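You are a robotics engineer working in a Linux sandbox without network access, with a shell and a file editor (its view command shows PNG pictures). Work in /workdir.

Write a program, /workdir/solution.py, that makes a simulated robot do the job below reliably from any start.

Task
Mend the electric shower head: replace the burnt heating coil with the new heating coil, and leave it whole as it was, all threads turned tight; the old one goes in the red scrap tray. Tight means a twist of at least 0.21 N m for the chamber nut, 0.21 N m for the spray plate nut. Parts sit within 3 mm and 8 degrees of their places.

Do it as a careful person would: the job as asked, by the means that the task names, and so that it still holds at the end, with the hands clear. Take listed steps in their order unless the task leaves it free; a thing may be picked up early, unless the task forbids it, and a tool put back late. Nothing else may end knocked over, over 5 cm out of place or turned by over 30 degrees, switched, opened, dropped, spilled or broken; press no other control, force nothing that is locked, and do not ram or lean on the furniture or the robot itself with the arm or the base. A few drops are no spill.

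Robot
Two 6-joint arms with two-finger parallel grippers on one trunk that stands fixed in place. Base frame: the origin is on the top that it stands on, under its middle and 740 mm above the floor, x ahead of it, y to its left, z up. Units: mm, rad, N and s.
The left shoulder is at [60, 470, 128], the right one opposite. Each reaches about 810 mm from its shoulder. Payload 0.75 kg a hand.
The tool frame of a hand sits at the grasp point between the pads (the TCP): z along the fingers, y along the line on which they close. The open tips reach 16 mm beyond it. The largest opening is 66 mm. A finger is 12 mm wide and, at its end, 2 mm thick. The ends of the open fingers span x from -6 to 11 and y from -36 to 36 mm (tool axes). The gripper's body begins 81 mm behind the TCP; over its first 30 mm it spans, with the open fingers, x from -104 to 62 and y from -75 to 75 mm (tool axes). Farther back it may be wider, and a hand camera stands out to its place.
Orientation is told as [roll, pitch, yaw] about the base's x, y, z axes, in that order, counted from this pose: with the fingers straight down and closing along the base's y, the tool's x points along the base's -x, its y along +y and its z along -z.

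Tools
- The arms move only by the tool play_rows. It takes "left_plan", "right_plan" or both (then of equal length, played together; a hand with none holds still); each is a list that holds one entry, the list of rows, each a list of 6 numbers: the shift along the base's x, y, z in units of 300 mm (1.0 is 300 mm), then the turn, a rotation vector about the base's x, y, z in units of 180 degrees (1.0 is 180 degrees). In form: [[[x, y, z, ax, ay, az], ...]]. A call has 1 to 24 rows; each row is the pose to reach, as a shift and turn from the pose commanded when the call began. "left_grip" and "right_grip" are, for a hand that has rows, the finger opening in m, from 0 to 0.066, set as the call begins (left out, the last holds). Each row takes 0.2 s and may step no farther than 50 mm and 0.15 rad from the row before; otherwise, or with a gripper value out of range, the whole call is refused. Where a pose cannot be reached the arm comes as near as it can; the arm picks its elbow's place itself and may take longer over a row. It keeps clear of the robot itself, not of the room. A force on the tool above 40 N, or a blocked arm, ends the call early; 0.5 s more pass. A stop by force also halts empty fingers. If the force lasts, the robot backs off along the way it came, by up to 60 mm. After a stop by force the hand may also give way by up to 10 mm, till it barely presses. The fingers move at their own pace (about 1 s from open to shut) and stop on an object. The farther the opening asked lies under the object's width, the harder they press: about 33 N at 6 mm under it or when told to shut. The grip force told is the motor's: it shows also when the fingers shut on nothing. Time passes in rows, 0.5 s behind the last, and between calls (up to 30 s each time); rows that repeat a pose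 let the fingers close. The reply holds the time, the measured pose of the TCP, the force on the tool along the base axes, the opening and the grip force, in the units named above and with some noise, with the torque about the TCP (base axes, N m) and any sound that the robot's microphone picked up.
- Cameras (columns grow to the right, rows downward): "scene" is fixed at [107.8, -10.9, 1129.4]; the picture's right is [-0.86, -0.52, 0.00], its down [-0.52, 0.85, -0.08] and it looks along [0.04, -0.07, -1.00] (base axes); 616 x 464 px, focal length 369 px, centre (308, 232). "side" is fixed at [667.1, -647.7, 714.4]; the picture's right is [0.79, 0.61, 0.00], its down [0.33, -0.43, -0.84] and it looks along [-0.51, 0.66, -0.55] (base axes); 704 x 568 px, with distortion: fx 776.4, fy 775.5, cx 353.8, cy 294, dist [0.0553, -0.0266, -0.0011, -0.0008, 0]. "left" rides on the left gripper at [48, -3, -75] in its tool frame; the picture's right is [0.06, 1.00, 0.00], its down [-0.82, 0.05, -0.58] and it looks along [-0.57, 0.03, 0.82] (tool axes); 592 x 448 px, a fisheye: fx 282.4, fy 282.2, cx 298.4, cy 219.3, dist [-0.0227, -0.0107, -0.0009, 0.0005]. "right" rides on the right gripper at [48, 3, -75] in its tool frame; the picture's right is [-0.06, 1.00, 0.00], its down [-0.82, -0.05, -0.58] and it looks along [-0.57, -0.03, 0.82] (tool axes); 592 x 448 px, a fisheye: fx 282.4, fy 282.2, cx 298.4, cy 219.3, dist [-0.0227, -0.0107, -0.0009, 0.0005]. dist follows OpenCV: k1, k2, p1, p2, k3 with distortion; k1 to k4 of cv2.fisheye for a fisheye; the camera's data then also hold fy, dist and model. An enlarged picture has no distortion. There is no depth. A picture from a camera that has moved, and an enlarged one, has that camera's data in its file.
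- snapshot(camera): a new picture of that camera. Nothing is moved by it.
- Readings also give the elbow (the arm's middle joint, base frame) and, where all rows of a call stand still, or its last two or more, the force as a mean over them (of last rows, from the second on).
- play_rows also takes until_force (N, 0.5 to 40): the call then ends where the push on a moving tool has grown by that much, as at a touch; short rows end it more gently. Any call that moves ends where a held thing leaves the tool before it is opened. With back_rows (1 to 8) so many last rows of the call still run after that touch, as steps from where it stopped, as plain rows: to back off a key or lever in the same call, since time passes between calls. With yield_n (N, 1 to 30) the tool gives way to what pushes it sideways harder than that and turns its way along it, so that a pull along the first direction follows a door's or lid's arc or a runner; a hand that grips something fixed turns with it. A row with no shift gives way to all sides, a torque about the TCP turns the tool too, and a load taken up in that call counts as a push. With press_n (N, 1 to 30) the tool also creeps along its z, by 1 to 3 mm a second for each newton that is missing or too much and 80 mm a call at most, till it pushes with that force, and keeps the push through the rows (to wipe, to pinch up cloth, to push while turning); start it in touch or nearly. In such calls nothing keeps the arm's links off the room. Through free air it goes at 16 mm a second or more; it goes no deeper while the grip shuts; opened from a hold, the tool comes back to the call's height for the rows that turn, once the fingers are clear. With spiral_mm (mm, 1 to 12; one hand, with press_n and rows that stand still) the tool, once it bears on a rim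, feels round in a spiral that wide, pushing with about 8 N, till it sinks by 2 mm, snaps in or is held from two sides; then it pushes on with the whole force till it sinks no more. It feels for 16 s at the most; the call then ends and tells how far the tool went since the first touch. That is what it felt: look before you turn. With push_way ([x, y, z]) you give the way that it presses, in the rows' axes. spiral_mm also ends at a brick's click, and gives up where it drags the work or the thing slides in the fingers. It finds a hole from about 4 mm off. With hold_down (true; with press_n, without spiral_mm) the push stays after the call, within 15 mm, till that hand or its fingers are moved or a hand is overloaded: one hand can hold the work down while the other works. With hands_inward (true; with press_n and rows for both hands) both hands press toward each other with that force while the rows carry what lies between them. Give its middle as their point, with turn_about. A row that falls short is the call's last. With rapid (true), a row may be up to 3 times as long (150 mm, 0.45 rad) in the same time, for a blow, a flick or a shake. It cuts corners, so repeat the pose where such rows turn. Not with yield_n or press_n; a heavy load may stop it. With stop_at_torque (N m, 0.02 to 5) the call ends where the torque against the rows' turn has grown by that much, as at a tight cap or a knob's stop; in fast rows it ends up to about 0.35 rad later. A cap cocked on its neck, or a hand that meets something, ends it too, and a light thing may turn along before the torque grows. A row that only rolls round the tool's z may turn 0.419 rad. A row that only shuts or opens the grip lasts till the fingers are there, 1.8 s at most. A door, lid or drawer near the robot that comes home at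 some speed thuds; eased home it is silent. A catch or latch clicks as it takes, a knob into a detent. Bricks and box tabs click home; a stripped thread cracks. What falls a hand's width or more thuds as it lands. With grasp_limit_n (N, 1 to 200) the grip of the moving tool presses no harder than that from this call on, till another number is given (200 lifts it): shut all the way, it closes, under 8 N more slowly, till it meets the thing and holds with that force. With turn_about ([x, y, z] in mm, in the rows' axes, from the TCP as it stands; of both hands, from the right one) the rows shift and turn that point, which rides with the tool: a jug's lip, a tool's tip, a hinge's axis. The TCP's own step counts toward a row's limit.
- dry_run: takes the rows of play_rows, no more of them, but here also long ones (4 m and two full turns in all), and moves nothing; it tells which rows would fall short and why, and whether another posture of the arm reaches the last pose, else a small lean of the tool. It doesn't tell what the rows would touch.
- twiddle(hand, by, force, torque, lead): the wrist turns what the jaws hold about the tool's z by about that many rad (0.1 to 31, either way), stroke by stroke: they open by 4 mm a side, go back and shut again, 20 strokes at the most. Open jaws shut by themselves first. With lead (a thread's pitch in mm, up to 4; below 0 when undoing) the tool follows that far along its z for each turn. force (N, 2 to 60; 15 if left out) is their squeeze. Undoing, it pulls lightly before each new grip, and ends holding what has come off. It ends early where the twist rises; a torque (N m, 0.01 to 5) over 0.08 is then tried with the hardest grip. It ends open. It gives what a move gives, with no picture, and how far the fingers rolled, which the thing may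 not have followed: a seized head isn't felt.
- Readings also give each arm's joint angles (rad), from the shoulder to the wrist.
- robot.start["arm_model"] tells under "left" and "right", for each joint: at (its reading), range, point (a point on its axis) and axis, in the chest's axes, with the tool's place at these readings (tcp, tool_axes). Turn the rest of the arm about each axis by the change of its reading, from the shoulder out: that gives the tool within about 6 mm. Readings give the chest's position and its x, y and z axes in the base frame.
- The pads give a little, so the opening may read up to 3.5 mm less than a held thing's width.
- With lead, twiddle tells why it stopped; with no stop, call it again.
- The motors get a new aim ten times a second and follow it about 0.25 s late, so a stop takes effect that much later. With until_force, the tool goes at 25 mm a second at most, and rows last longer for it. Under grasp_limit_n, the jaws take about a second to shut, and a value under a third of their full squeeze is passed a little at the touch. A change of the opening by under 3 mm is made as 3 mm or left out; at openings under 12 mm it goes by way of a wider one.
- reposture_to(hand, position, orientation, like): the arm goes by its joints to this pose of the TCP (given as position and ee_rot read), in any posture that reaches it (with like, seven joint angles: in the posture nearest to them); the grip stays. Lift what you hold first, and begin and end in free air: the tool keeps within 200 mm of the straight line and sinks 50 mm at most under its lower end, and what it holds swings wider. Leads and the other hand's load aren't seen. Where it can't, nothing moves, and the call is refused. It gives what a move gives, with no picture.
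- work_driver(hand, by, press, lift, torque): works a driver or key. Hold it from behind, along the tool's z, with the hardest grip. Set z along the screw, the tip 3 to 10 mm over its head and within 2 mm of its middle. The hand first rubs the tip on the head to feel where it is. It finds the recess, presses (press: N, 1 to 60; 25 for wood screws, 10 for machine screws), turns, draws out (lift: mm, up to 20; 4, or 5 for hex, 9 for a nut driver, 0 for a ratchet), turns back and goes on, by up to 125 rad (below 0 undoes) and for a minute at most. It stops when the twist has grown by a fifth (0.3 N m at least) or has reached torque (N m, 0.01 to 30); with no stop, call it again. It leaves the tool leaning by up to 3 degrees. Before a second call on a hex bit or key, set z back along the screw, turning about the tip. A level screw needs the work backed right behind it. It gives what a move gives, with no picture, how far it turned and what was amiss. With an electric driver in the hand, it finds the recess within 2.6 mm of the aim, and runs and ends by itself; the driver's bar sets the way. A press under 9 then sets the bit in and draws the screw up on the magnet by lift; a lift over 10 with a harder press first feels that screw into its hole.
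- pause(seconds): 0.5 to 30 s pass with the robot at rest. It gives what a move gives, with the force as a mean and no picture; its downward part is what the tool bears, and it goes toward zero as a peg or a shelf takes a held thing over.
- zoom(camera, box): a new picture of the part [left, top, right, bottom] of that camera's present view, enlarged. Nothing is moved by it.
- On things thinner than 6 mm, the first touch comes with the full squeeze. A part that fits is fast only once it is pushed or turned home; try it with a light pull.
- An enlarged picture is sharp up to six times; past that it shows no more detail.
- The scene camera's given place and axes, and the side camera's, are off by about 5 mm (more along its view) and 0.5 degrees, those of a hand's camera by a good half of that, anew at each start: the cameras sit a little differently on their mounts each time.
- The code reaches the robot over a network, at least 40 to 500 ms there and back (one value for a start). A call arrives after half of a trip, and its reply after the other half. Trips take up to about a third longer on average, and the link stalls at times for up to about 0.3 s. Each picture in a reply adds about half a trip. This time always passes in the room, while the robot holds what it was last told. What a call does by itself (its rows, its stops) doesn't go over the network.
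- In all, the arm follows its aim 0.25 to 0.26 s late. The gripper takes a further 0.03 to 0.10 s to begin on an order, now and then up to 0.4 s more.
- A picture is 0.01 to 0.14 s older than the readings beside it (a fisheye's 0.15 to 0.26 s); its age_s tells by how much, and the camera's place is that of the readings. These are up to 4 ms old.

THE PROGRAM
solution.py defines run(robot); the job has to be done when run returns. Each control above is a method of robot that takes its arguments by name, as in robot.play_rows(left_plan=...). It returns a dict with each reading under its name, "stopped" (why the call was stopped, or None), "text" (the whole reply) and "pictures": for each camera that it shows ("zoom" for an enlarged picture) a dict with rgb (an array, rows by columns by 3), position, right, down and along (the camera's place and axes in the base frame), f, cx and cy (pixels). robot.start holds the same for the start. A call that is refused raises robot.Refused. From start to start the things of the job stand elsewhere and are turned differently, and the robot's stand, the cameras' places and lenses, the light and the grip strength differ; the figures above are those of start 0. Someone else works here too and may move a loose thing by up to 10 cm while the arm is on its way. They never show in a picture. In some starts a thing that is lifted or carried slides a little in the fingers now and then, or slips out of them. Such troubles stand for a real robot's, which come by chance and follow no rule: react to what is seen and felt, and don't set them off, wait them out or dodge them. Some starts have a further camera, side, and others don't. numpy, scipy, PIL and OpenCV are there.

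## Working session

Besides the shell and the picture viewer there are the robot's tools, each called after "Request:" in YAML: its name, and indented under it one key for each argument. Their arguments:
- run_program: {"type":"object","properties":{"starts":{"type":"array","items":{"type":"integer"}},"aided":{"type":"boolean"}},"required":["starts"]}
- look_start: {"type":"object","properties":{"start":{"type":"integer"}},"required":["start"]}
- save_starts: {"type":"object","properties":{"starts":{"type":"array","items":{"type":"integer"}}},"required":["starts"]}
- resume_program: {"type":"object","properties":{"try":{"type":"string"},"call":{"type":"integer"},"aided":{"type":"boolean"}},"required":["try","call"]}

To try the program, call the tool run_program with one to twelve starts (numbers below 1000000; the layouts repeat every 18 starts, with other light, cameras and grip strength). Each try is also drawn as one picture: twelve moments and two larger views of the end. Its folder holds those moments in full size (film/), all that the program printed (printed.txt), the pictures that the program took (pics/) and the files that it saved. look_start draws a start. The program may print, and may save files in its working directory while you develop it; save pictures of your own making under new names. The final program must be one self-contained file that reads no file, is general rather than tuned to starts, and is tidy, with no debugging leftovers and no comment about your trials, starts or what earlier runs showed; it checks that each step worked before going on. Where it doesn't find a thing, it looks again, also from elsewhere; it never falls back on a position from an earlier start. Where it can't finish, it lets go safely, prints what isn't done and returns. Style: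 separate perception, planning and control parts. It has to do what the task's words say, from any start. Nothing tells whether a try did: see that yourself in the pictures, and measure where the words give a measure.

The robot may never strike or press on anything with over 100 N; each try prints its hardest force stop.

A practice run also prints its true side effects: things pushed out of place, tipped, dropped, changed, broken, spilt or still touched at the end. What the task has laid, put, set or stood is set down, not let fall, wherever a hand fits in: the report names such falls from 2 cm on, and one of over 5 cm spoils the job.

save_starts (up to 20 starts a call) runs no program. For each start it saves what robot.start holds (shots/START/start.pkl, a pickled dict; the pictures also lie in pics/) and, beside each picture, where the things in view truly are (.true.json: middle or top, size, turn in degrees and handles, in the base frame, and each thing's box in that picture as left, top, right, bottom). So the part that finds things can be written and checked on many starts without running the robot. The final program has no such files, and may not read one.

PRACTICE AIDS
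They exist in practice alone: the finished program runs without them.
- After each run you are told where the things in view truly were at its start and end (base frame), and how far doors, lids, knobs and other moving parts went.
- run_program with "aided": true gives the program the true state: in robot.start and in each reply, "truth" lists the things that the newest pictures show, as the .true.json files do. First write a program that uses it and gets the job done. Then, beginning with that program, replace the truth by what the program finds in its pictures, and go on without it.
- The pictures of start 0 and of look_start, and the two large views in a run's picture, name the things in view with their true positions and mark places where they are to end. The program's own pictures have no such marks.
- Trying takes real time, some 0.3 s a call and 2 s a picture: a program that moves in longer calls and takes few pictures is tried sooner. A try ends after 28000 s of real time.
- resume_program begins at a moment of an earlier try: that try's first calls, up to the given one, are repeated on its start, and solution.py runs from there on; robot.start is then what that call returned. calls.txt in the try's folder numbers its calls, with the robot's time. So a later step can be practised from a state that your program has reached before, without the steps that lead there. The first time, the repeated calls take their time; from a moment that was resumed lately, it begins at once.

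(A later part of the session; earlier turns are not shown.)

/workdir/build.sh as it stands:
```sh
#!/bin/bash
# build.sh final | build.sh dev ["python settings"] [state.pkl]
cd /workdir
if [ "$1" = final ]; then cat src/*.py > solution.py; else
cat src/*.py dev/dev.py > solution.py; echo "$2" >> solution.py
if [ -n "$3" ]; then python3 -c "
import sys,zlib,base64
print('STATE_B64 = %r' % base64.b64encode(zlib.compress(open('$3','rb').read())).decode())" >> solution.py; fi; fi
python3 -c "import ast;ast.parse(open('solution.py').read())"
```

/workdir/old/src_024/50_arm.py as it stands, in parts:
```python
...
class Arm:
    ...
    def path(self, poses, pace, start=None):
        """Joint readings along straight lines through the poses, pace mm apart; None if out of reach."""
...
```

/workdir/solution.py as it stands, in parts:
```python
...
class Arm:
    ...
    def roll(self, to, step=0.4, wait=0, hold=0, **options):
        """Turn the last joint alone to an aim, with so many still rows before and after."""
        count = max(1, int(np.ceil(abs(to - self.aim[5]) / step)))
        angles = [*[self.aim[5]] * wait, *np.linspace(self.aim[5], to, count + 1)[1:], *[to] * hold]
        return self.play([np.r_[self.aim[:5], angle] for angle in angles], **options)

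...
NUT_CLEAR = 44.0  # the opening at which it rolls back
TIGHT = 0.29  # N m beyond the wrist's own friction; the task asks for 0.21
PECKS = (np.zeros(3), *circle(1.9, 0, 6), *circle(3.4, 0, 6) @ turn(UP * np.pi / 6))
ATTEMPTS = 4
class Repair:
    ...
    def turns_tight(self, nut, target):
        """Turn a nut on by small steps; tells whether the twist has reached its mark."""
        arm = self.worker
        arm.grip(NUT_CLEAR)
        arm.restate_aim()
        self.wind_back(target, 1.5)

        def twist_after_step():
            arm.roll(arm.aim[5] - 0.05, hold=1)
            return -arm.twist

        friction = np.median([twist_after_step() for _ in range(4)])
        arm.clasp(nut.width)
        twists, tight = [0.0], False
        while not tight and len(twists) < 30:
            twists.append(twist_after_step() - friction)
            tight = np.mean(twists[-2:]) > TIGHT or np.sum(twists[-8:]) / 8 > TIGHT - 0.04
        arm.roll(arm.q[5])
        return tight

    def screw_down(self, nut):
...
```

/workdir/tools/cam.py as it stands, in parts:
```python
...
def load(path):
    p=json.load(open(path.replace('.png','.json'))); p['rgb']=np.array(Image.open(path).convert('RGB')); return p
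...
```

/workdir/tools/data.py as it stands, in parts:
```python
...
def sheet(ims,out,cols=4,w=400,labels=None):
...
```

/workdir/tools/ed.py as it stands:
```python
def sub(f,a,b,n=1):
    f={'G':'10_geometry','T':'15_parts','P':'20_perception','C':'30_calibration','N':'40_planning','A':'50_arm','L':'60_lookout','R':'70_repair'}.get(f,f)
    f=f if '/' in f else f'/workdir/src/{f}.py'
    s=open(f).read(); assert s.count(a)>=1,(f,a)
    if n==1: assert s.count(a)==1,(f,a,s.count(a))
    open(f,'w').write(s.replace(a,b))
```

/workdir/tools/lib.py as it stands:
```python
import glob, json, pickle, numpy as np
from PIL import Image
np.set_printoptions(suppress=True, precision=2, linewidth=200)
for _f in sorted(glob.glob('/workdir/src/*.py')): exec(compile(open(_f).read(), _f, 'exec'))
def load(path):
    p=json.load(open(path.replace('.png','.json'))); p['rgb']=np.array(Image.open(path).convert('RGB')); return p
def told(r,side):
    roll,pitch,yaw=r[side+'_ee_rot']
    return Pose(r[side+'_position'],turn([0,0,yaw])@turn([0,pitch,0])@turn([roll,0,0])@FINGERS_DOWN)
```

View /workdir/runs/032_start16/film.png

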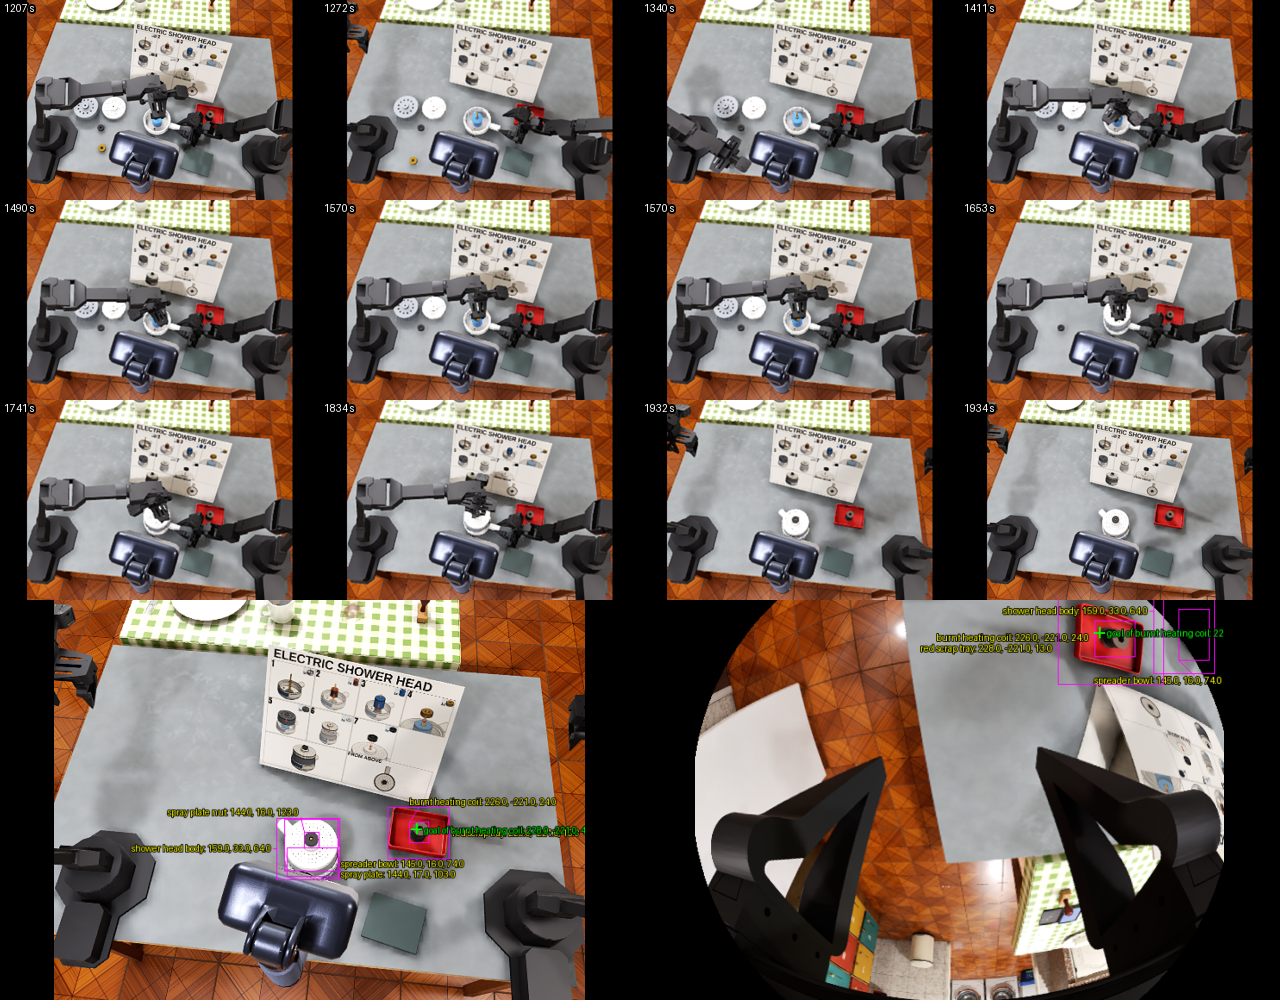

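```bash
cd /workdir && python3 - <<'E'
exec(open('tools/ed.py').read())
sub('R','''        twists, tight = [0.0], False
        while not tight and len(twists) < 30:
            twists.append(twist_after_step() - friction)
            tight = np.mean(twists[-2:]) > TIGHT or np.sum(twists[-8:]) / 8 > TIGHT - 0.04
        arm.roll(arm.q[5])
        return tight
''','''        twists, tight = [], False
        while not tight and len(twists) < 30:
            twists.append(twist_after_step() - friction)
            tight = any(np.sum(twists[-count:]) / count > mark for count, mark in TIGHT.items())
        arm.roll(arm.q[5])
        if tight:
            print(f"The {nut.name} is tight: {twists[-1]:.2f} N m.")
        return tight
''')
sub('R','''TIGHT = 0.29  # N m beyond the wrist's own friction; the task asks for 0.21
''','''TIGHT = {1: 0.41, 2: 0.29, 8: 0.25}  # N m, as the mean of so many noisy readings; the task asks for 0.21
''')
E
cat tools/mk.sh; time tools/mk.sh 2 2>&1 | tail -5; ./build.sh final; awk 'length>120' solution.py | wc -l
```

```text
#!/bin/bash
# mk.sh "start faults" ... : run mocks two at a time
cd /workdir
printf '%s\n' "$@" | OMP_NUM_THREADS=1 xargs -P 2 -I{} sh -c 'python3 dev/mock.py {} > "/tmp/mock_{}.txt" 2>&1'
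for a in "$@"; do echo "--- $a"; tail -7 "/tmp/mock_$a.txt" | cut -c1-230 | sed "s/'tips-table': (3, [0-9]*), //"; done
The chamber nut is tight: 0.35 N m.
The spray plate nut is tight: 0.35 N m.
The shower head is mended.
2 calls 656 t 1318 home miss 1 on 6 off ['burnt coil'] tight [0.35, 0.35]
    {'hand-pole': (13, 14), 'hand-hand': (7, 467), 'hand-head': (8, 390)}
0
real	0m20.005s
user	0m19.385s
sys	0m0.238s
```

Request:
run_program:
  starts: [36,37,38,39,40,41,42,43,44,45,46,47]

```text
start 36: the program ran to its end; ended at 1489 s after 782 calls; force stops 0; side effects: none; picture: runs/033_start36/film.png
truly, at the start (base frame, mm): shower head body middle [205.0, 53.0, 64.0], turned 88.0 degrees; spreader bowl middle [228.0, 52.0, 74.0], turned 88.0 degrees; spray plate middle [228.0, 52.0, 103.0], turned 88.0 degrees; new heating coil middle [232.0, 243.0, 29.0], turned 145.0 degrees; spray plate nut middle [228.0, 52.0, 123.0], turned 88.0 degrees; scrap tray top [21.0, 266.0, 4.0], turned 100.0 degrees; spare coil board middle [210.0, 250.0, 5.0], turned 123.0 degrees; red scrap tray middle [21.0, 266.0, 13.0], turned 100.0 degrees
truly, at the end (base frame, mm): shower head body middle [205.0, 51.0, 64.0], turned 88.0 degrees; spreader bowl middle [229.0, 50.0, 74.0], turned 79.0 degrees; spray plate middle [229.0, 50.0, 103.0], turned 87.0 degrees; new heating coil middle [228.0, 50.0, 45.0], turned -163.0 degrees; spray plate nut middle [228.0, 50.0, 123.0], turned 165.0 degrees; burnt heating coil middle [27.0, 264.0, 24.0], turned -6.0 degrees; scrap tray top [21.0, 266.0, 4.0], turned 100.0 degrees; spare coil board middle [210.0, 250.0, 5.0], turned 123.0 degrees
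While trying to take off the chamber: the right hand was stopped: stopped in row 7 (right hand): the held thing left the tool; the commanded pose is now the measured one
The chamber nut is tight: 0.32 N m.
The spray plate nut is tight: 0.34 N m.
The shower head is mended.

start 37: the program ran to its end; ended at 1242 s after 637 calls; force stops 0; side effects: none; picture: runs/033_start37/film.png
truly, at the start (base frame, mm): shower head body middle [124.0, 131.0, 64.0], turned -97.0 degrees; spreader bowl middle [101.0, 134.0, 74.0], turned -97.0 degrees; spray plate middle [101.0, 134.0, 103.0], turned -97.0 degrees; new heating coil middle [88.0, -242.0, 29.0], turned 135.0 degrees; spray plate nut middle [101.0, 134.0, 123.0], turned -97.0 degrees; scrap tray top [215.0, -243.0, 4.0], turned -104.0 degrees; shower head leaflet middle [439.0, 51.0, 133.0], turned -103.0 degrees; red scrap tray middle [215.0, -243.0, 13.0], turned -104.0 degrees; spare coil board middle [57.0, -195.0, 5.0], turned -59.0 degrees
truly, at the end (base frame, mm): shower head body middle [123.0, 128.0, 64.0], turned -96.0 degrees; spreader bowl middle [101.0, 130.0, 74.0], turned -95.0 degrees; spray plate middle [100.0, 130.0, 103.0], turned -93.0 degrees; new heating coil middle [100.0, 130.0, 45.0], turned -138.0 degrees; spray plate nut middle [100.0, 130.0, 123.0], turned -34.0 degrees; burnt heating coil middle [214.0, -238.0, 24.0], turned 152.0 degrees; scrap tray top [215.0, -243.0, 4.0], turned -104.0 degrees; red scrap tray middle [215.0, -243.0, 13.0], turned -104.0 degrees
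The chamber nut is tight: 0.43 N m.
The spray plate nut is tight: 0.38 N m.
The shower head is mended.

start 38: the program ran to its end; ended at 1670 s after 757 calls; force stops 0; side effects: none; picture: runs/033_start38/film.png
truly, at the start (base frame, mm): shower head body middle [157.0, 13.0, 64.0], turned -75.0 degrees; spreader bowl middle [135.0, 7.0, 74.0], turned -75.0 degrees; spray plate middle [135.0, 7.0, 103.0], turned -75.0 degrees; new heating coil middle [30.0, -317.0, 17.0], turned 170.0 degrees; spray plate nut middle [135.0, 7.0, 123.0], turned -75.0 degrees; scrap tray top [234.0, -273.0, 4.0], turned -101.0 degrees; red scrap tray middle [234.0, -273.0, 13.0], turned -101.0 degrees; shower head leaflet middle [442.0, -99.0, 133.0], turned -91.0 degrees; spare coil board middle [71.0, -230.0, 5.0], turned -108.0 degrees
truly, at the end (base frame, mm): shower head body middle [158.0, 16.0, 64.0], turned -76.0 degrees; spreader bowl middle [136.0, 10.0, 74.0], turned -75.0 degrees; spray plate middle [136.0, 10.0, 103.0], turned -75.0 degrees; new heating coil middle [135.0, 10.0, 45.0], turned 119.0 degrees; spray plate nut middle [135.0, 10.0, 123.0], turned -8.0 degrees; burnt heating coil middle [233.0, -271.0, 24.0], turned 140.0 degrees; scrap tray top [234.0, -273.0, 4.0], turned -101.0 degrees; red scrap tray middle [234.0, -273.0, 13.0], turned -101.0 degrees
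The chamber nut is tight: 0.42 N m.
The spray plate nut is tight: 0.32 N m.
The shower head is mended.

start 39: the program ran to its end; ended at 1416 s after 641 calls; force stops 0; side effects: none; picture: runs/033_start39/film.png
truly, at the start (base frame, mm): shower head body middle [66.0, 145.0, 64.0], turned -103.0 degrees; spreader bowl middle [44.0, 150.0, 74.0], turned -103.0 degrees; spray plate middle [44.0, 150.0, 103.0], turned -103.0 degrees; new heating coil middle [74.0, -270.0, 29.0], turned -75.0 degrees; spray plate nut middle [44.0, 150.0, 123.0], turned -103.0 degrees; scrap tray top [235.0, -245.0, 4.0], turned -95.0 degrees; shower head leaflet middle [452.0, 7.0, 133.0], turned -79.0 degrees; red scrap tray middle [235.0, -245.0, 13.0], turned -95.0 degrees
truly, at the end (base frame, mm): shower head body middle [70.0, 146.0, 64.0], turned -103.0 degrees; spreader bowl middle [48.0, 150.0, 74.0], turned -107.0 degrees; spray plate middle [48.0, 150.0, 103.0], turned -106.0 degrees; new heating coil middle [48.0, 151.0, 45.0], turned 8.0 degrees; spray plate nut middle [48.0, 151.0, 123.0], turned -36.0 degrees; burnt heating coil middle [233.0, -243.0, 24.0], turned 135.0 degrees; scrap tray top [235.0, -245.0, 4.0], turned -95.0 degrees; red scrap tray middle [235.0, -245.0, 13.0], turned -95.0 degrees
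The chamber nut is tight: 0.47 N m.
The spray plate nut is tight: 0.35 N m.
The shower head is mended.

start 40: the program ran to its end; ended at 1676 s after 762 calls; force stops 0; side effects: none; picture: runs/033_start40/film.png
truly, at the start (base frame, mm): shower head body middle [165.0, 115.0, 64.0], turned -56.0 degrees; spreader bowl middle [146.0, 102.0, 74.0], turned -56.0 degrees; spray plate middle [146.0, 102.0, 103.0], turned -56.0 degrees; new heating coil middle [59.0, -136.0, 29.0], turned -122.0 degrees; spray plate nut middle [146.0, 102.0, 123.0], turned -56.0 degrees; scrap tray top [222.0, -216.0, 4.0], turned -87.0 degrees; shower head leaflet middle [412.0, -14.0, 133.0], turned -87.0 degrees; red scrap tray middle [222.0, -216.0, 13.0], turned -87.0 degrees; spare coil board middle [83.0, -172.0, 5.0], turned -107.0 degrees
truly, at the end (base frame, mm): shower head body middle [165.0, 114.0, 64.0], turned -56.0 degrees; spreader bowl middle [147.0, 101.0, 74.0], turned -56.0 degrees; spray plate middle [146.0, 101.0, 103.0], turned -56.0 degrees; new heating coil middle [146.0, 101.0, 45.0], turned 0.0 degrees; spray plate nut middle [146.0, 101.0, 123.0], turned 30.0 degrees; burnt heating coil middle [219.0, -212.0, 24.0], turned 150.0 degrees; scrap tray top [222.0, -216.0, 4.0], turned -87.0 degrees; red scrap tray middle [222.0, -216.0, 13.0], turned -87.0 degrees
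While trying to put the burnt coil in the scrap tray: the burnt coil isn't to be seen
The chamber nut is tight: 0.39 N m.
The spray plate nut is tight: 0.31 N m.
The shower head is mended.

start 41: the program ran to its end; ended at 1503 s after 784 calls; force stops 0; side effects: none; picture: runs/033_start41/film.png
truly, at the start (base frame, mm): shower head body middle [160.0, -22.0, 64.0], turned -91.0 degrees; spreader bowl middle [137.0, -22.0, 74.0], turned -91.0 degrees; spray plate middle [137.0, -22.0, 103.0], turned -91.0 degrees; new heating coil middle [11.0, -281.0, 29.0], turned 168.0 degrees; spray plate nut middle [137.0, -22.0, 123.0], turned -91.0 degrees; scrap tray top [202.0, -253.0, 4.0], turned -85.0 degrees; red scrap tray middle [202.0, -253.0, 13.0], turned -85.0 degrees
truly, at the end (base frame, mm): shower head body middle [158.0, -23.0, 64.0], turned -91.0 degrees; heating chamber middle [134.0, -22.0, 47.0], turned -19.0 degrees; spreader bowl middle [135.0, -22.0, 74.0], turned -85.0 degrees; spray plate middle [134.0, -22.0, 103.0], turned -77.0 degrees; new heating coil middle [135.0, -22.0, 45.0], turned -114.0 degrees; spray plate nut middle [135.0, -22.0, 123.0], turned -14.0 degrees; burnt heating coil middle [198.0, -252.0, 24.0], turned 136.0 degrees; scrap tray top [202.0, -253.0, 4.0], turned -85.0 degrees; red scrap tray middle [202.0, -253.0, 13.0], turned -85.0 degrees
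While trying to take off the chamber: the left hand was stopped: stopped in row 9 (left hand): the held thing left the tool; the commanded pose is now the measured one
While trying to put the burnt coil in the scrap tray: the right hand was stopped: stopped in row 5 (right hand): the held thing left the tool; the commanded pose is now the measured one
The chamber nut is tight: 0.40 N m.
While trying to put the spreader bowl back: the left hand was stopped: stopped in row 8 (left hand): the held thing left the tool; the commanded pose is now the measured one
The spray plate nut is tight: 0.40 N m.
The shower head is mended.

start 42: the program ran to its end; ended at 1341 s after 678 calls; force stops 0; side effects: none; picture: runs/033_start42/film.png
truly, at the start (base frame, mm): shower head body middle [178.0, -30.0, 64.0], turned -126.0 degrees; spreader bowl middle [159.0, -17.0, 74.0], turned -126.0 degrees; spray plate middle [159.0, -17.0, 103.0], turned -126.0 degrees; new heating coil middle [12.0, -241.0, 25.0], turned -90.0 degrees; spray plate nut middle [159.0, -17.0, 123.0], turned -126.0 degrees; scrap tray top [257.0, -274.0, 4.0], turned -104.0 degrees; red scrap tray middle [257.0, -274.0, 13.0], turned -104.0 degrees; spare coil board middle [77.0, -283.0, 5.0], turned -90.0 degrees; shower head leaflet middle [452.0, 75.0, 133.0], turned -91.0 degrees
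truly, at the end (base frame, mm): shower head body middle [174.0, -32.0, 64.0], turned -126.0 degrees; heating chamber middle [156.0, -19.0, 47.0], turned 120.0 degrees; spreader bowl middle [156.0, -19.0, 74.0], turned -125.0 degrees; spray plate middle [155.0, -19.0, 103.0], turned -128.0 degrees; new heating coil middle [156.0, -19.0, 45.0], turned -38.0 degrees; spray plate nut middle [156.0, -19.0, 123.0], turned -71.0 degrees; burnt heating coil middle [255.0, -272.0, 24.0], turned 143.0 degrees; scrap tray top [257.0, -274.0, 4.0], turned -104.0 degrees; red scrap tray middle [257.0, -274.0, 13.0], turned -104.0 degrees; spare coil board middle [77.0, -283.0, 5.0], turned -90.0 degrees
The chamber nut is tight: 0.41 N m.
The spray plate nut is tight: 0.36 N m.
The shower head is mended.

start 43: the program ran to its end; ended at 1426 s after 732 calls; force stops 0; side effects: none; picture: runs/033_start43/film.png
truly, at the start (base frame, mm): shower head body middle [203.0, 68.0, 64.0], turned 110.0 degrees; spreader bowl middle [225.0, 76.0, 74.0], turned 110.0 degrees; spray plate middle [225.0, 76.0, 103.0], turned 110.0 degrees; new heating coil middle [232.0, 254.0, 29.0], turned -76.0 degrees; spray plate nut middle [225.0, 76.0, 123.0], turned 110.0 degrees; scrap tray top [35.0, 303.0, 4.0], turned 90.0 degrees; spare coil board middle [187.0, 279.0, 5.0], turned 79.0 degrees; red scrap tray middle [35.0, 303.0, 13.0], turned 90.0 degrees
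truly, at the end (base frame, mm): shower head body middle [205.0, 62.0, 64.0], turned 111.0 degrees; spreader bowl middle [227.0, 70.0, 74.0], turned 112.0 degrees; spray plate middle [226.0, 70.0, 103.0], turned 113.0 degrees; new heating coil middle [227.0, 70.0, 45.0], turned -7.0 degrees; spray plate nut middle [227.0, 70.0, 123.0], turned -163.0 degrees; burnt heating coil middle [35.0, 283.0, 24.0], turned -14.0 degrees; scrap tray top [35.0, 303.0, 4.0], turned 90.0 degrees; spare coil board middle [187.0, 279.0, 5.0], turned 79.0 degrees; red scrap tray middle [35.0, 303.0, 13.0], turned 90.0 degrees
The chamber nut is tight: 0.33 N m.
The spray plate nut is tight: 0.32 N m.
The shower head is mended.

start 44: the program ran to its end; ended at 1583 s after 751 calls; force stops 0; side effects: none; picture: runs/033_start44/film.png
truly, at the start (base frame, mm): shower head body middle [177.0, 107.0, 64.0], turned -63.0 degrees; spreader bowl middle [157.0, 96.0, 74.0], turned -63.0 degrees; spray plate middle [157.0, 96.0, 103.0], turned -63.0 degrees; new heating coil middle [17.0, -149.0, 25.0], turned 35.0 degrees; spray plate nut middle [157.0, 96.0, 123.0], turned -63.0 degrees; scrap tray top [251.0, -237.0, 4.0], turned -81.0 degrees; shower head leaflet middle [460.0, 94.0, 133.0], turned -75.0 degrees; red scrap tray middle [251.0, -237.0, 13.0], turned -81.0 degrees; spare coil board middle [59.0, -224.0, 5.0], turned -111.0 degrees
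truly, at the end (base frame, mm): shower head body middle [177.0, 110.0, 64.0], turned -62.0 degrees; spreader bowl middle [157.0, 99.0, 74.0], turned -61.0 degrees; spray plate middle [157.0, 99.0, 103.0], turned -62.0 degrees; new heating coil middle [157.0, 99.0, 45.0], turned 98.0 degrees; spray plate nut middle [157.0, 99.0, 123.0], turned 5.0 degrees; burnt heating coil middle [247.0, -234.0, 24.0], turned 140.0 degrees; scrap tray top [251.0, -237.0, 4.0], turned -81.0 degrees; red scrap tray middle [251.0, -237.0, 13.0], turned -81.0 degrees
While trying to take off the chamber: the left hand was stopped: stopped in row 6 (left hand): the held thing left the tool; the commanded pose is now the measured one
The chamber nut is tight: 0.39 N m.
The spray plate nut is tight: 0.32 N m.
The shower head is mended.

start 45: the program ran to its end; ended at 1283 s after 655 calls; force stops 0; side effects: none; picture: runs/033_start45/film.png
truly, at the start (base frame, mm): shower head body middle [189.0, 15.0, 64.0], turned -58.0 degrees; spreader bowl middle [170.0, 2.0, 74.0], turned -58.0 degrees; spray plate middle [170.0, 2.0, 103.0], turned -58.0 degrees; new heating coil middle [82.0, -212.0, 29.0], turned -77.0 degrees; spray plate nut middle [170.0, 2.0, 123.0], turned -58.0 degrees; scrap tray top [227.0, -216.0, 4.0], turned -118.0 degrees; shower head leaflet middle [452.0, 88.0, 133.0], turned -79.0 degrees; red scrap tray middle [227.0, -216.0, 13.0], turned -118.0 degrees; spare coil board middle [44.0, -208.0, 5.0], turned -72.0 degrees
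truly, at the end (base frame, mm): shower head body middle [189.0, 10.0, 64.0], turned -59.0 degrees; heating chamber middle [169.0, -2.0, 47.0], turned 28.0 degrees; spreader bowl middle [170.0, -2.0, 74.0], turned -57.0 degrees; spray plate middle [169.0, -3.0, 103.0], turned -53.0 degrees; new heating coil middle [170.0, -2.0, 45.0], turned 47.0 degrees; spray plate nut middle [170.0, -2.0, 123.0], turned 1.0 degrees; burnt heating coil middle [226.0, -211.0, 24.0], turned 149.0 degrees; scrap tray top [227.0, -216.0, 4.0], turned -118.0 degrees; red scrap tray middle [227.0, -216.0, 13.0], turned -118.0 degrees
The chamber nut is tight: 0.36 N m.
The spray plate nut is tight: 0.37 N m.
The shower head is mended.

start 46: the program ran to its end; ended at 816 s after 351 calls; force stops 0; side effects: none; picture: runs/033_start46/film.png
truly, at the start (base frame, mm): shower head body middle [176.0, 40.0, 64.0], turned -64.0 degrees; spreader bowl middle [155.0, 30.0, 74.0], turned -64.0 degrees; spray plate middle [155.0, 30.0, 103.0], turned -64.0 degrees; new heating coil middle [41.0, -314.0, 29.0], turned 28.0 degrees; spray plate nut middle [155.0, 30.0, 123.0], turned -64.0 degrees; scrap tray top [215.0, -277.0, 4.0], turned -86.0 degrees; red scrap tray middle [215.0, -277.0, 13.0], turned -86.0 degrees; spare coil board middle [41.0, -261.0, 5.0], turned -101.0 degrees; shower head leaflet middle [414.0, 60.0, 133.0], turned -93.0 degrees
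truly, at the end (base frame, mm): shower head body middle [137.0, -3.0, 64.0], turned 173.0 degrees; heating chamber middle [139.0, 20.0, 47.0], turned 173.0 degrees; spreader bowl middle [175.0, 319.0, 28.0], turned -161.0 degrees; spray plate middle [201.0, 192.0, 13.0], turned -173.0 degrees; new heating coil middle [41.0, -314.0, 29.0], turned 28.0 degrees; chamber nut middle [139.0, 20.0, 83.0], turned -60.0 degrees; spray plate nut middle [103.0, 240.0, 7.0], turned 155.0 degrees; scrap tray top [215.0, -277.0, 4.0], turned -86.0 degrees; red scrap tray middle [215.0, -277.0, 13.0], turned -86.0 degrees
While trying to take off the chamber nut: the chamber nut has slipped out
While trying to take off the chamber nut: the chamber nut can't be turned
While trying to take off the chamber nut: the left hand was stopped: stopped in row 5 (left hand): the held thing left the tool; the commanded pose is now the measured one
While trying to take off the chamber nut: the chamber nut can't be turned
Not done: take off the chamber nut; take off the chamber; put the burnt coil in the scrap tray; fit the new coil; put the chamber back; put the chamber nut back; tighten the chamber nut; put the spreader bowl back; put the spray plate back; put the spray plate nut back; tighten the spray plate nut; put the head back in its place

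start 47: the program ran to its end; ended at 1769 s after 826 calls; force stops 0; side effects: none; picture: runs/033_start47/film.png
truly, at the start (base frame, mm): shower head body middle [160.0, 100.0, 64.0], turned -70.0 degrees; spreader bowl middle [138.0, 92.0, 74.0], turned -70.0 degrees; spray plate middle [138.0, 92.0, 103.0], turned -70.0 degrees; new heating coil middle [14.0, -250.0, 25.0], turned 84.0 degrees; spray plate nut middle [138.0, 92.0, 123.0], turned -70.0 degrees; scrap tray top [234.0, -221.0, 4.0], turned -64.0 degrees; shower head leaflet middle [448.0, 60.0, 133.0], turned -86.0 degrees; red scrap tray middle [234.0, -221.0, 13.0], turned -64.0 degrees; spare coil board middle [77.0, -266.0, 5.0], turned -108.0 degrees
truly, at the end (base frame, mm): shower head body middle [146.0, -8.0, 64.0], turned 170.0 degrees; heating chamber middle [151.0, 15.0, 47.0], turned -113.0 degrees; spreader bowl middle [151.0, 14.0, 74.0], turned 173.0 degrees; spray plate middle [150.0, 14.0, 103.0], turned 173.0 degrees; new heating coil middle [150.0, 14.0, 45.0], turned 44.0 degrees; chamber nut middle [150.0, 14.0, 78.0], turned -67.0 degrees; spray plate nut middle [-59.0, 161.0, 7.0], turned 63.0 degrees; burnt heating coil middle [235.0, -217.0, 24.0], turned 130.0 degrees; scrap tray top [234.0, -221.0, 4.0], turned -64.0 degrees; red scrap tray middle [234.0, -221.0, 13.0], turned -64.0 degrees; spare coil board middle [77.0, -266.0, 5.0], turned -108.0 degrees
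The chamber nut is tight: 0.41 N m.
While trying to put the spray plate nut back: the left hand can't reach [-44. -87. 190.]
While trying to put the spray plate nut back: the left hand can't reach [ 91. -96. 190.]
While trying to put the spray plate nut back: the left hand can't reach [ 89. -96. 190.]
While trying to put the spray plate nut back: the left hand can't reach [ 97. -95. 190.]
Not done: put the spray plate nut back; tighten the spray plate nut; put the head back in its place
```

```bash
cd /workdir && cp solution.py old/solution_033.py && rm -rf old/src_033 && cp -r src old/src_033 && ls runs/033_start46 && ls runs/033_start46/pics | grep png | tr '\n' ' ' && df -h /workdir | tail -1
```

```text
calls.txt
film
film.png
pics
printed.txt
solution.py
000_left.png 000_right.png 000_scene.png 000_side.png 006_scene.png 007_scene.png 011_left.png 015_left.png 020_left.png 023_left.png 026_left.png 028_left.png 031_left.png 034_zoom.png 035_left.png 036_zoom.png 037_left.png 041_zoom.png 061_zoom.png 062_left.png 069_right.png 073_right.png 078_right.png 081_right.png 084_right.png 086_right.png 088_right.png 094_scene.png 100_zoom.png 102_zoom.png 107_zoom.png 108_right.png 122_zoom.png 124_zoom.png 168_left.png 177_zoom.png 182_zoom.png 197_zoom.png 201_zoom.png 217_zoom.png 221_zoom.png 223_zoom.png 273_zoom.png 274_right.png 284_zoom.png 287_zoom.png 307_zoom.png 308_right.png 319_zoom.png 321_zoom.png 359_left.png 373_zoom.png 374_right.png 384_zoom.png 387_zoom.png /dev/vda        252G  2.7G   79G   4% /
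```

View /workdir/runs/033_start46/film.png

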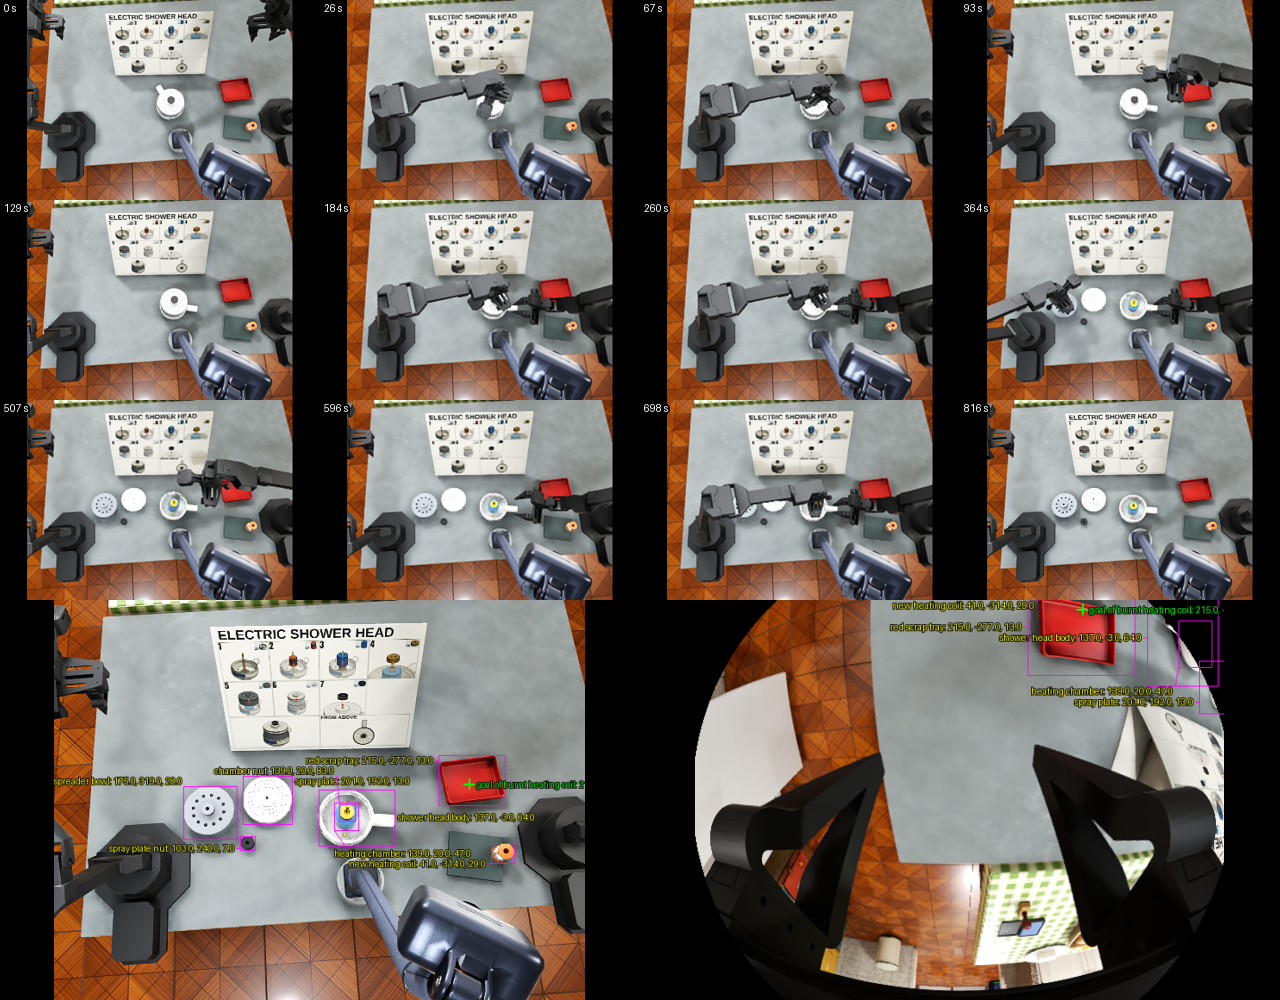

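View /workdir/runs/033_start47/film.png

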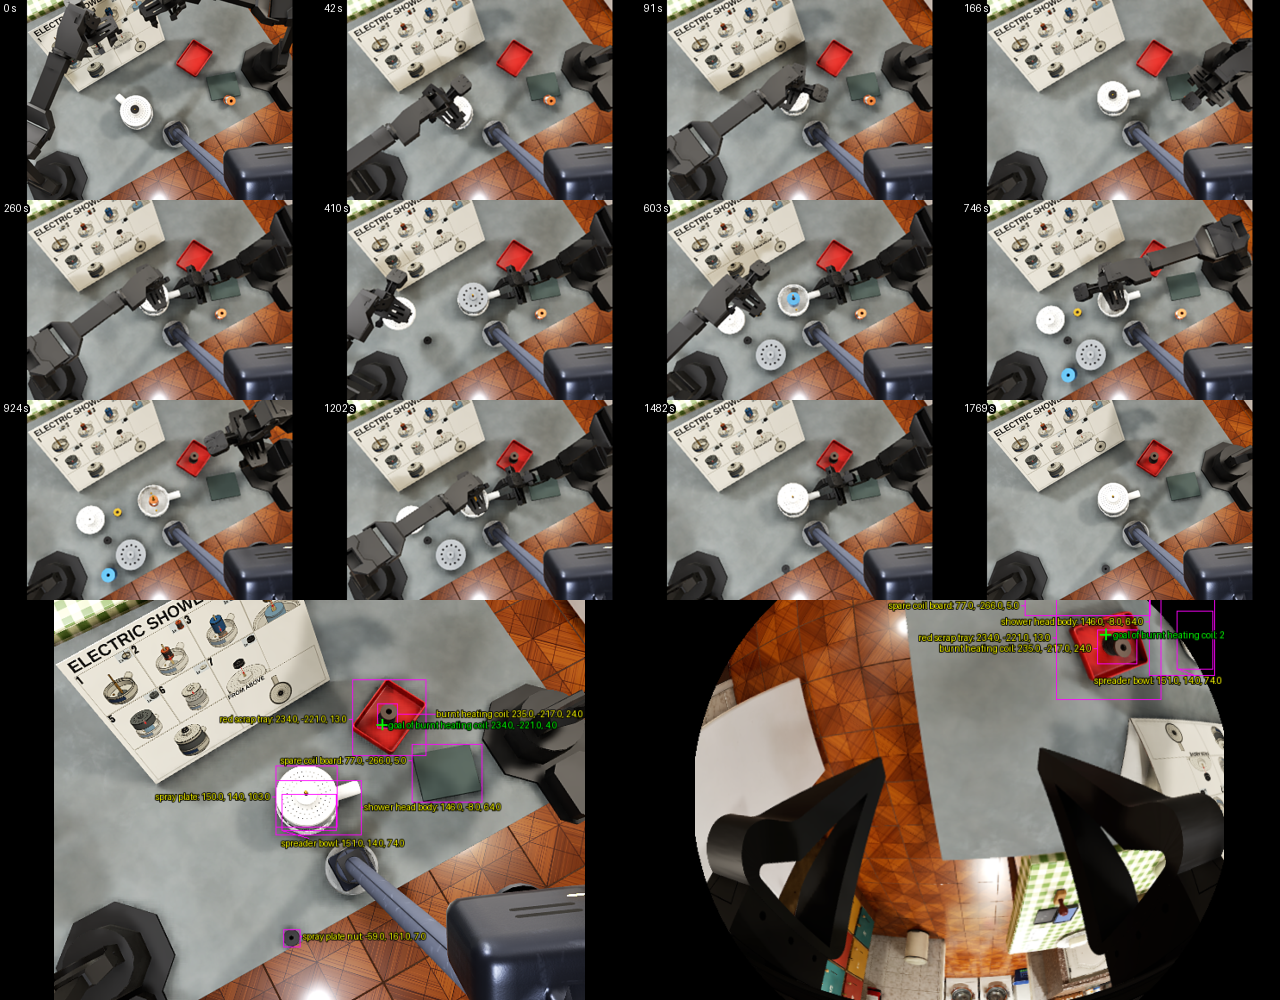

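```bash
cd /workdir && cat runs/033_start47/printed.txt; sed -n '690,830p' runs/033_start47/calls.txt | awk '{printf "%s:%s:%s ", $1,$2,substr($4,1,4)}'; echo; ls runs/033_start47/pics | grep png | tail -70 | tr '\n' ' '; ls runs/033_start47/film; cat runs/033_start47/pics/$(ls runs/033_start47/pics | grep json | tail -1)
```

```text
The chamber nut is tight: 0.41 N m.
While trying to put the spray plate nut back: the left hand can't reach [-44. -87. 190.]
While trying to put the spray plate nut back: the left hand can't reach [ 91. -96. 190.]
While trying to put the spray plate nut back: the left hand can't reach [ 89. -96. 190.]
While trying to put the spray plate nut back: the left hand can't reach [ 97. -95. 190.]
Not done: put the spray plate nut back; tighten the spray plate nut; put the head back in its place
690:1470.4:zoom 691:1471.3:zoom 692:1472.3:zoom 693:1473.2:zoom 694:1474.2:zoom 695:1475.1:zoom 696:1481.6:play 697:1483.3:play 698:1484.9:play 699:1490.0:play 700:1495.6:play 701:1497.4:play 702:1503.1:play 703:1505.4:play 704:1505.8:zoom 705:1506.5:snap 706:1510.2:play 707:1515.3:play 708:1517.8:play 709:1520.2:play 710:1521.9:play 711:1523.3:play 712:1529.0:play 713:1530.5:play 714:1532.6:play 715:1533.0:zoom 716:1535.7:play 717:1536.1:zoom 718:1539.0:play 719:1539.4:zoom 720:1541.3:play 721:1545.2:play 722:1545.6:zoom 723:1546.5:zoom 724:1547.6:zoom 725:1548.5:zoom 726:1549.5:zoom 727:1550.5:zoom 728:1551.5:zoom 729:1553.7:play 730:1555.8:play 731:1556.1:zoom 732:1558.7:play 733:1559.0:zoom 734:1562.0:play 735:1562.3:zoom 736:1564.1:play 737:1569.9:play 738:1572.5:play 739:1574.0:play 740:1575.8:play 741:1580.9:play 742:1586.4:play 743:1588.3:play 744:1594.1:play 745:1596.4:play 746:1596.8:zoom 747:1597.5:snap 748:1601.3:play 749:1606.6:play 750:1609.1:play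 751:1611.6:play 752:1613.3:play 753:1614.6:play 754:1620.3:play 755:1621.8:play 756:1624.1:play 757:1624.5:zoom 758:1627.1:play 759:1627.5:zoom 760:1630.4:play 761:1630.7:zoom 762:1632.7:play 763:1636.5:play 764:1636.9:zoom 765:1637.9:zoom 766:1638.8:zoom 767:1639.8:zoom 768:1640.8:zoom 769:1641.7:zoom 770:1642.7:zoom 771:1644.8:play 772:1646.8:play 773:1647.2:zoom 774:1649.8:play 775:1650.2:zoom 776:1653.1:play 777:1653.5:zoom 778:1655.2:play 779:1661.0:play 780:1663.7:play 781:1665.4:play 782:1667.0:play 783:1672.1:play 784:1677.6:play 785:1683.3:play 786:1685.6:play 787:1686.0:zoom 788:1686.7:snap 789:1690.4:play 790:1695.5:play 791:1698.0:play 792:1700.4:play 793:1702.3:play 794:1704.0:play 795:1705.3:play 796:1711.0:play 797:1712.5:play 798:1714.6:play 799:1715.0:zoom 800:1717.7:play 801:1718.1:zoom 802:1721.0:play 803:1721.4:zoom 804:1723.3:play 805:1727.2:play 806:1727.7:zoom 807:1728.6:zoom 808:1729.6:zoom 809:1730.5:zoom 810:1731.5:zoom 811:1732.5:zoom 812:1733.5:zoom 813:1735.7:play 814:1737.8:play 815:1738.2:zoom 816:1740.8:play 817:1741.1:zoom 818:1744.0:play 819:1744.4:zoom 820:1746.3:play 821:1752.1:play 822:1754.7:play 823:1756.3:play 824:1758.0:play 825:1763.1:play 826:1768.6:play 
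725_zoom.png 728_zoom.png 730_zoom.png 732_zoom.png 735_zoom.png 736_zoom.png 737_zoom.png 738_zoom.png 739_zoom.png 740_zoom.png 741_zoom.png 743_zoom.png 744_zoom.png 745_zoom.png 746_zoom.png 747_zoom.png 748_zoom.png 749_zoom.png 751_zoom.png 752_zoom.png 753_zoom.png 754_zoom.png 755_zoom.png 756_zoom.png 757_zoom.png 767_zoom.png 768_right.png 778_zoom.png 780_zoom.png 782_zoom.png 785_zoom.png 786_zoom.png 787_zoom.png 788_zoom.png 789_zoom.png 790_zoom.png 791_zoom.png 794_zoom.png 796_zoom.png 799_zoom.png 810_zoom.png 811_right.png 821_zoom.png 823_zoom.png 825_zoom.png 828_zoom.png 829_zoom.png 830_zoom.png 831_zoom.png 832_zoom.png 833_zoom.png 834_zoom.png 838_zoom.png 840_zoom.png 842_zoom.png 852_zoom.png 853_right.png 864_zoom.png 866_zoom.png 868_zoom.png 871_zoom.png 872_zoom.png 873_zoom.png 874_zoom.png 875_zoom.png 877_zoom.png 878_zoom.png 881_zoom.png 883_zoom.png 885_zoom.png 00_0s.png
01_42s.png
02_91s.png
03_166s.png
04_260s.png
05_410s.png
06_603s.png
07_746s.png
08_924s.png
09_1202s.png
10_1482s.png
11_1769s.png
{"position": [184.9, 80.6, 238.3], "right": [0.6012, -0.7972, -0.0551], "down": [-0.6392, -0.5211, 0.5656], "along": [-0.4797, -0.3048, -0.8228], "f": 1885.7, "cx": 538.1, "cy": 371.0, "age_s": 0.215}
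```

```bash
cd /workdir && cat > tools/ps.py <<'E'
# ps.py RUN first last [cols width]: sheet of a run's pictures by file number
import sys
exec(open('/workdir/tools/data.py').read())
run,a,b=sys.argv[1],int(sys.argv[2]),int(sys.argv[3]); cols=int(sys.argv[4]) if len(sys.argv)>4 else 6; w=int(sys.argv[5]) if len(sys.argv)>5 else 260
fs=[f for f in sorted(glob.glob(f'/workdir/runs/{run}/pics/*.png'),key=lambda f:int(os.path.basename(f).split('_')[0])) if a<=int(os.path.basename(f).split('_')[0])<=b]
P=[load(f) for f in fs]
sheet([p['rgb'] for p in P],'/workdir/v/a.png',cols,w,[os.path.basename(f).split('_')[0]+' %.0f %.0f %.0f'%tuple(p['position']) for f,p in zip(fs,P)])
E
python3 tools/ps.py 033_start47 715 800 7 230
```

```text
(no output)
```

View /workdir/v/a.png

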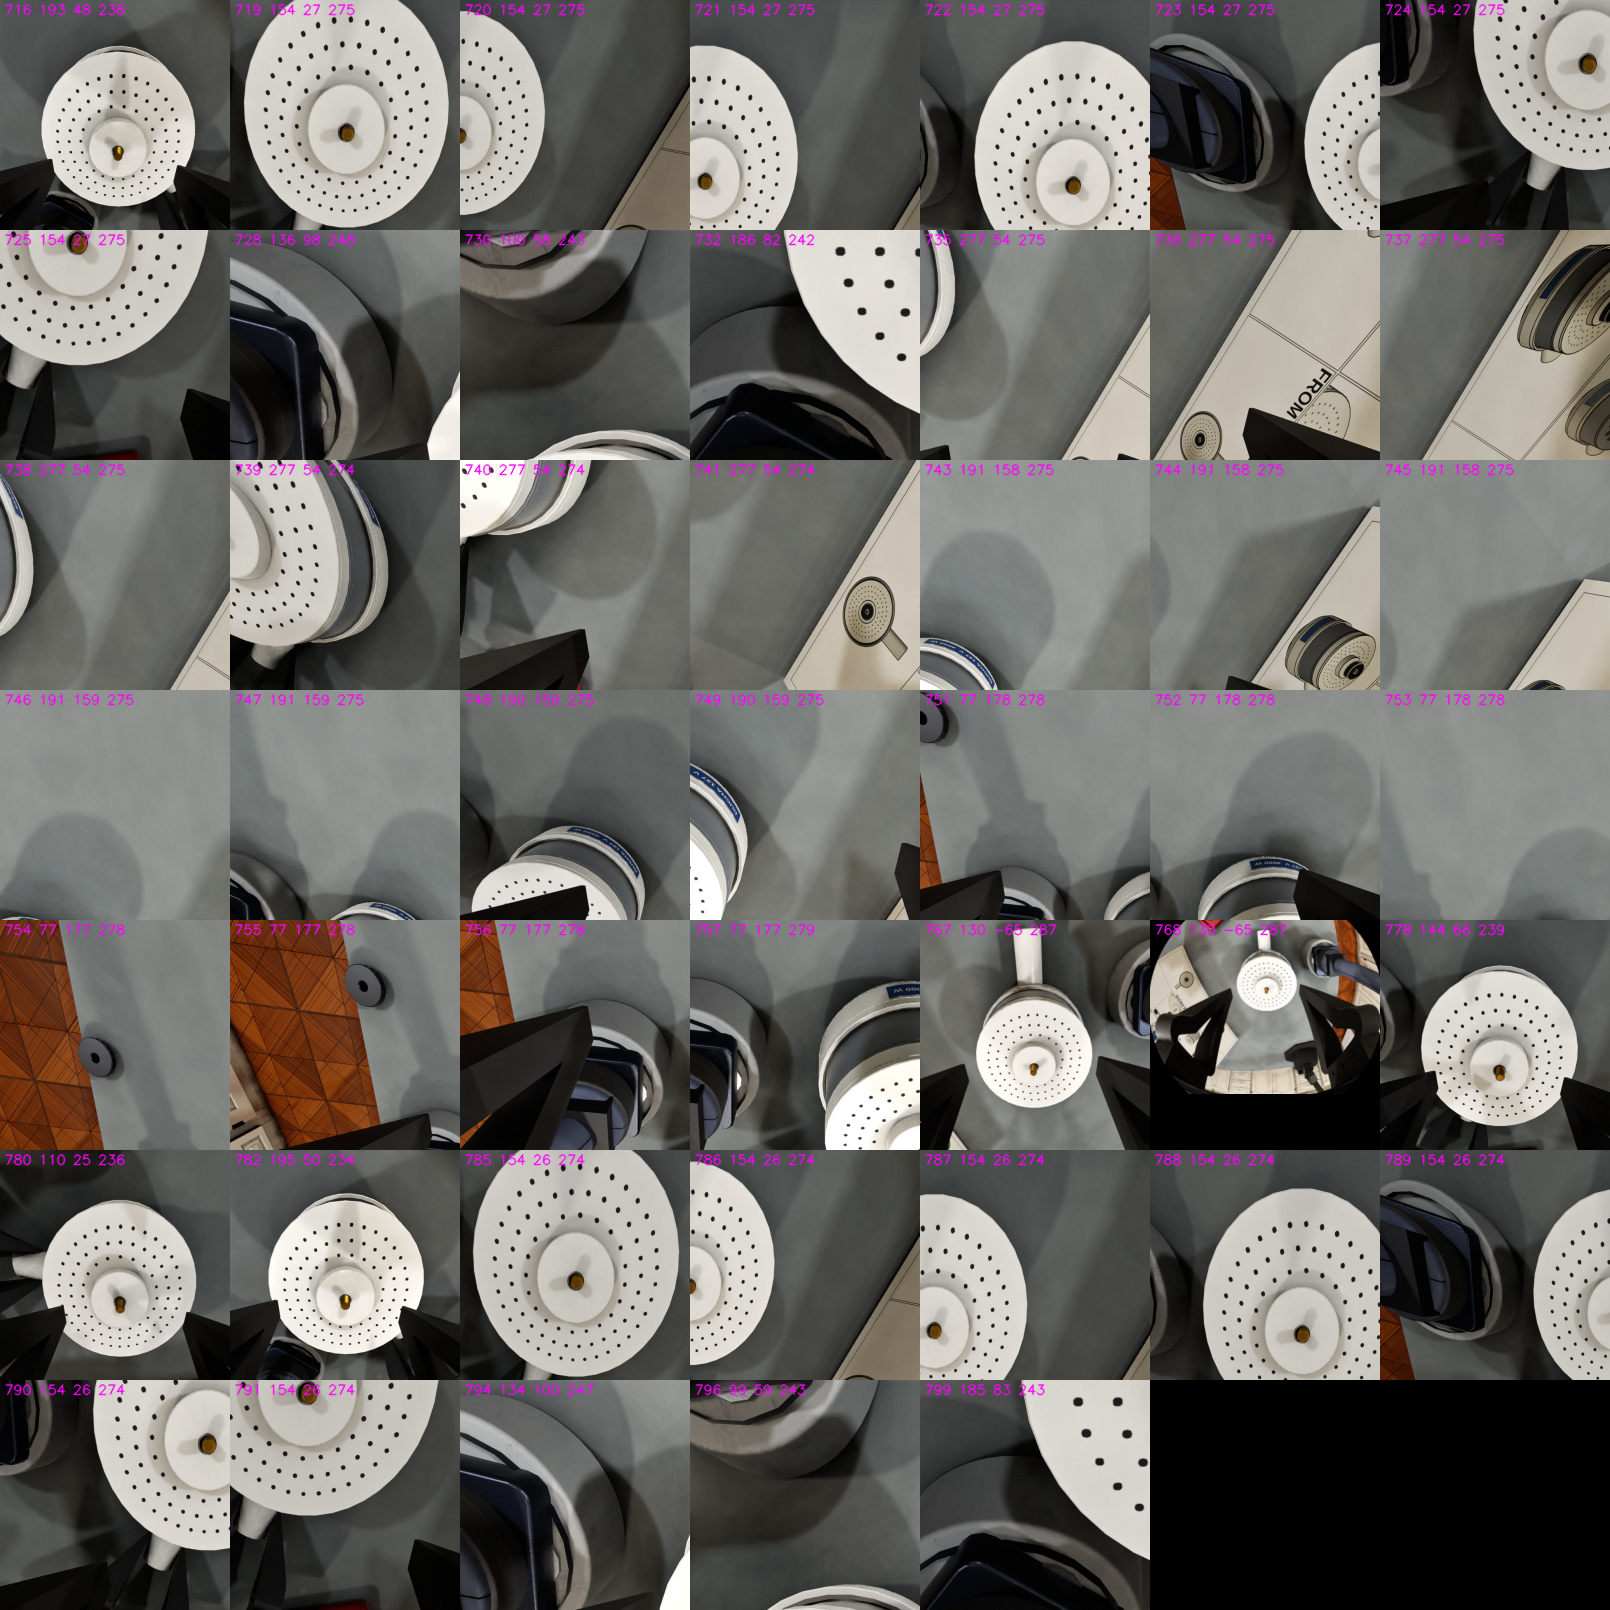

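```bash
cd /workdir && python3 tools/ps.py 033_start47 655 716 4 400; sed -n '630,662p' runs/033_start47/calls.txt | awk '{printf "%s:%s:%s ", $1,$2,substr($4,1,4)}'; ls runs/033_start47/pics | grep png | awk -F_ '$1>650 && $1<720' | tr '\n' ' '
```

```text
630:1375.6:dry_ 631:1379.2:play 632:1381.0:play 633:1382.9:play 634:1384.8:play 635:1387.1:play 636:1388.4:play 637:1390.1:play 638:1393.2:play 639:1396.5:play 640:1396.9:zoom 641:1399.2:play 642:1401.1:play 643:1403.0:play 644:1404.9:play 645:1406.8:play 646:1408.3:play 647:1410.1:play 648:1411.5:play 649:1413.4:play 650:1413.8:zoom 651:1416.6:play 652:1416.9:zoom 653:1419.8:play 654:1420.1:zoom 655:1422.1:play 656:1426.0:play 657:1426.4:zoom 658:1427.3:zoom 659:1428.4:zoom 660:1429.4:zoom 661:1430.3:zoom 662:1431.4:zoom 658_zoom.png 661_zoom.png 665_zoom.png 675_zoom.png 685_zoom.png 686_zoom.png 690_zoom.png 701_zoom.png 712_zoom.png 714_zoom.png 716_zoom.png 719_zoom.png 
```

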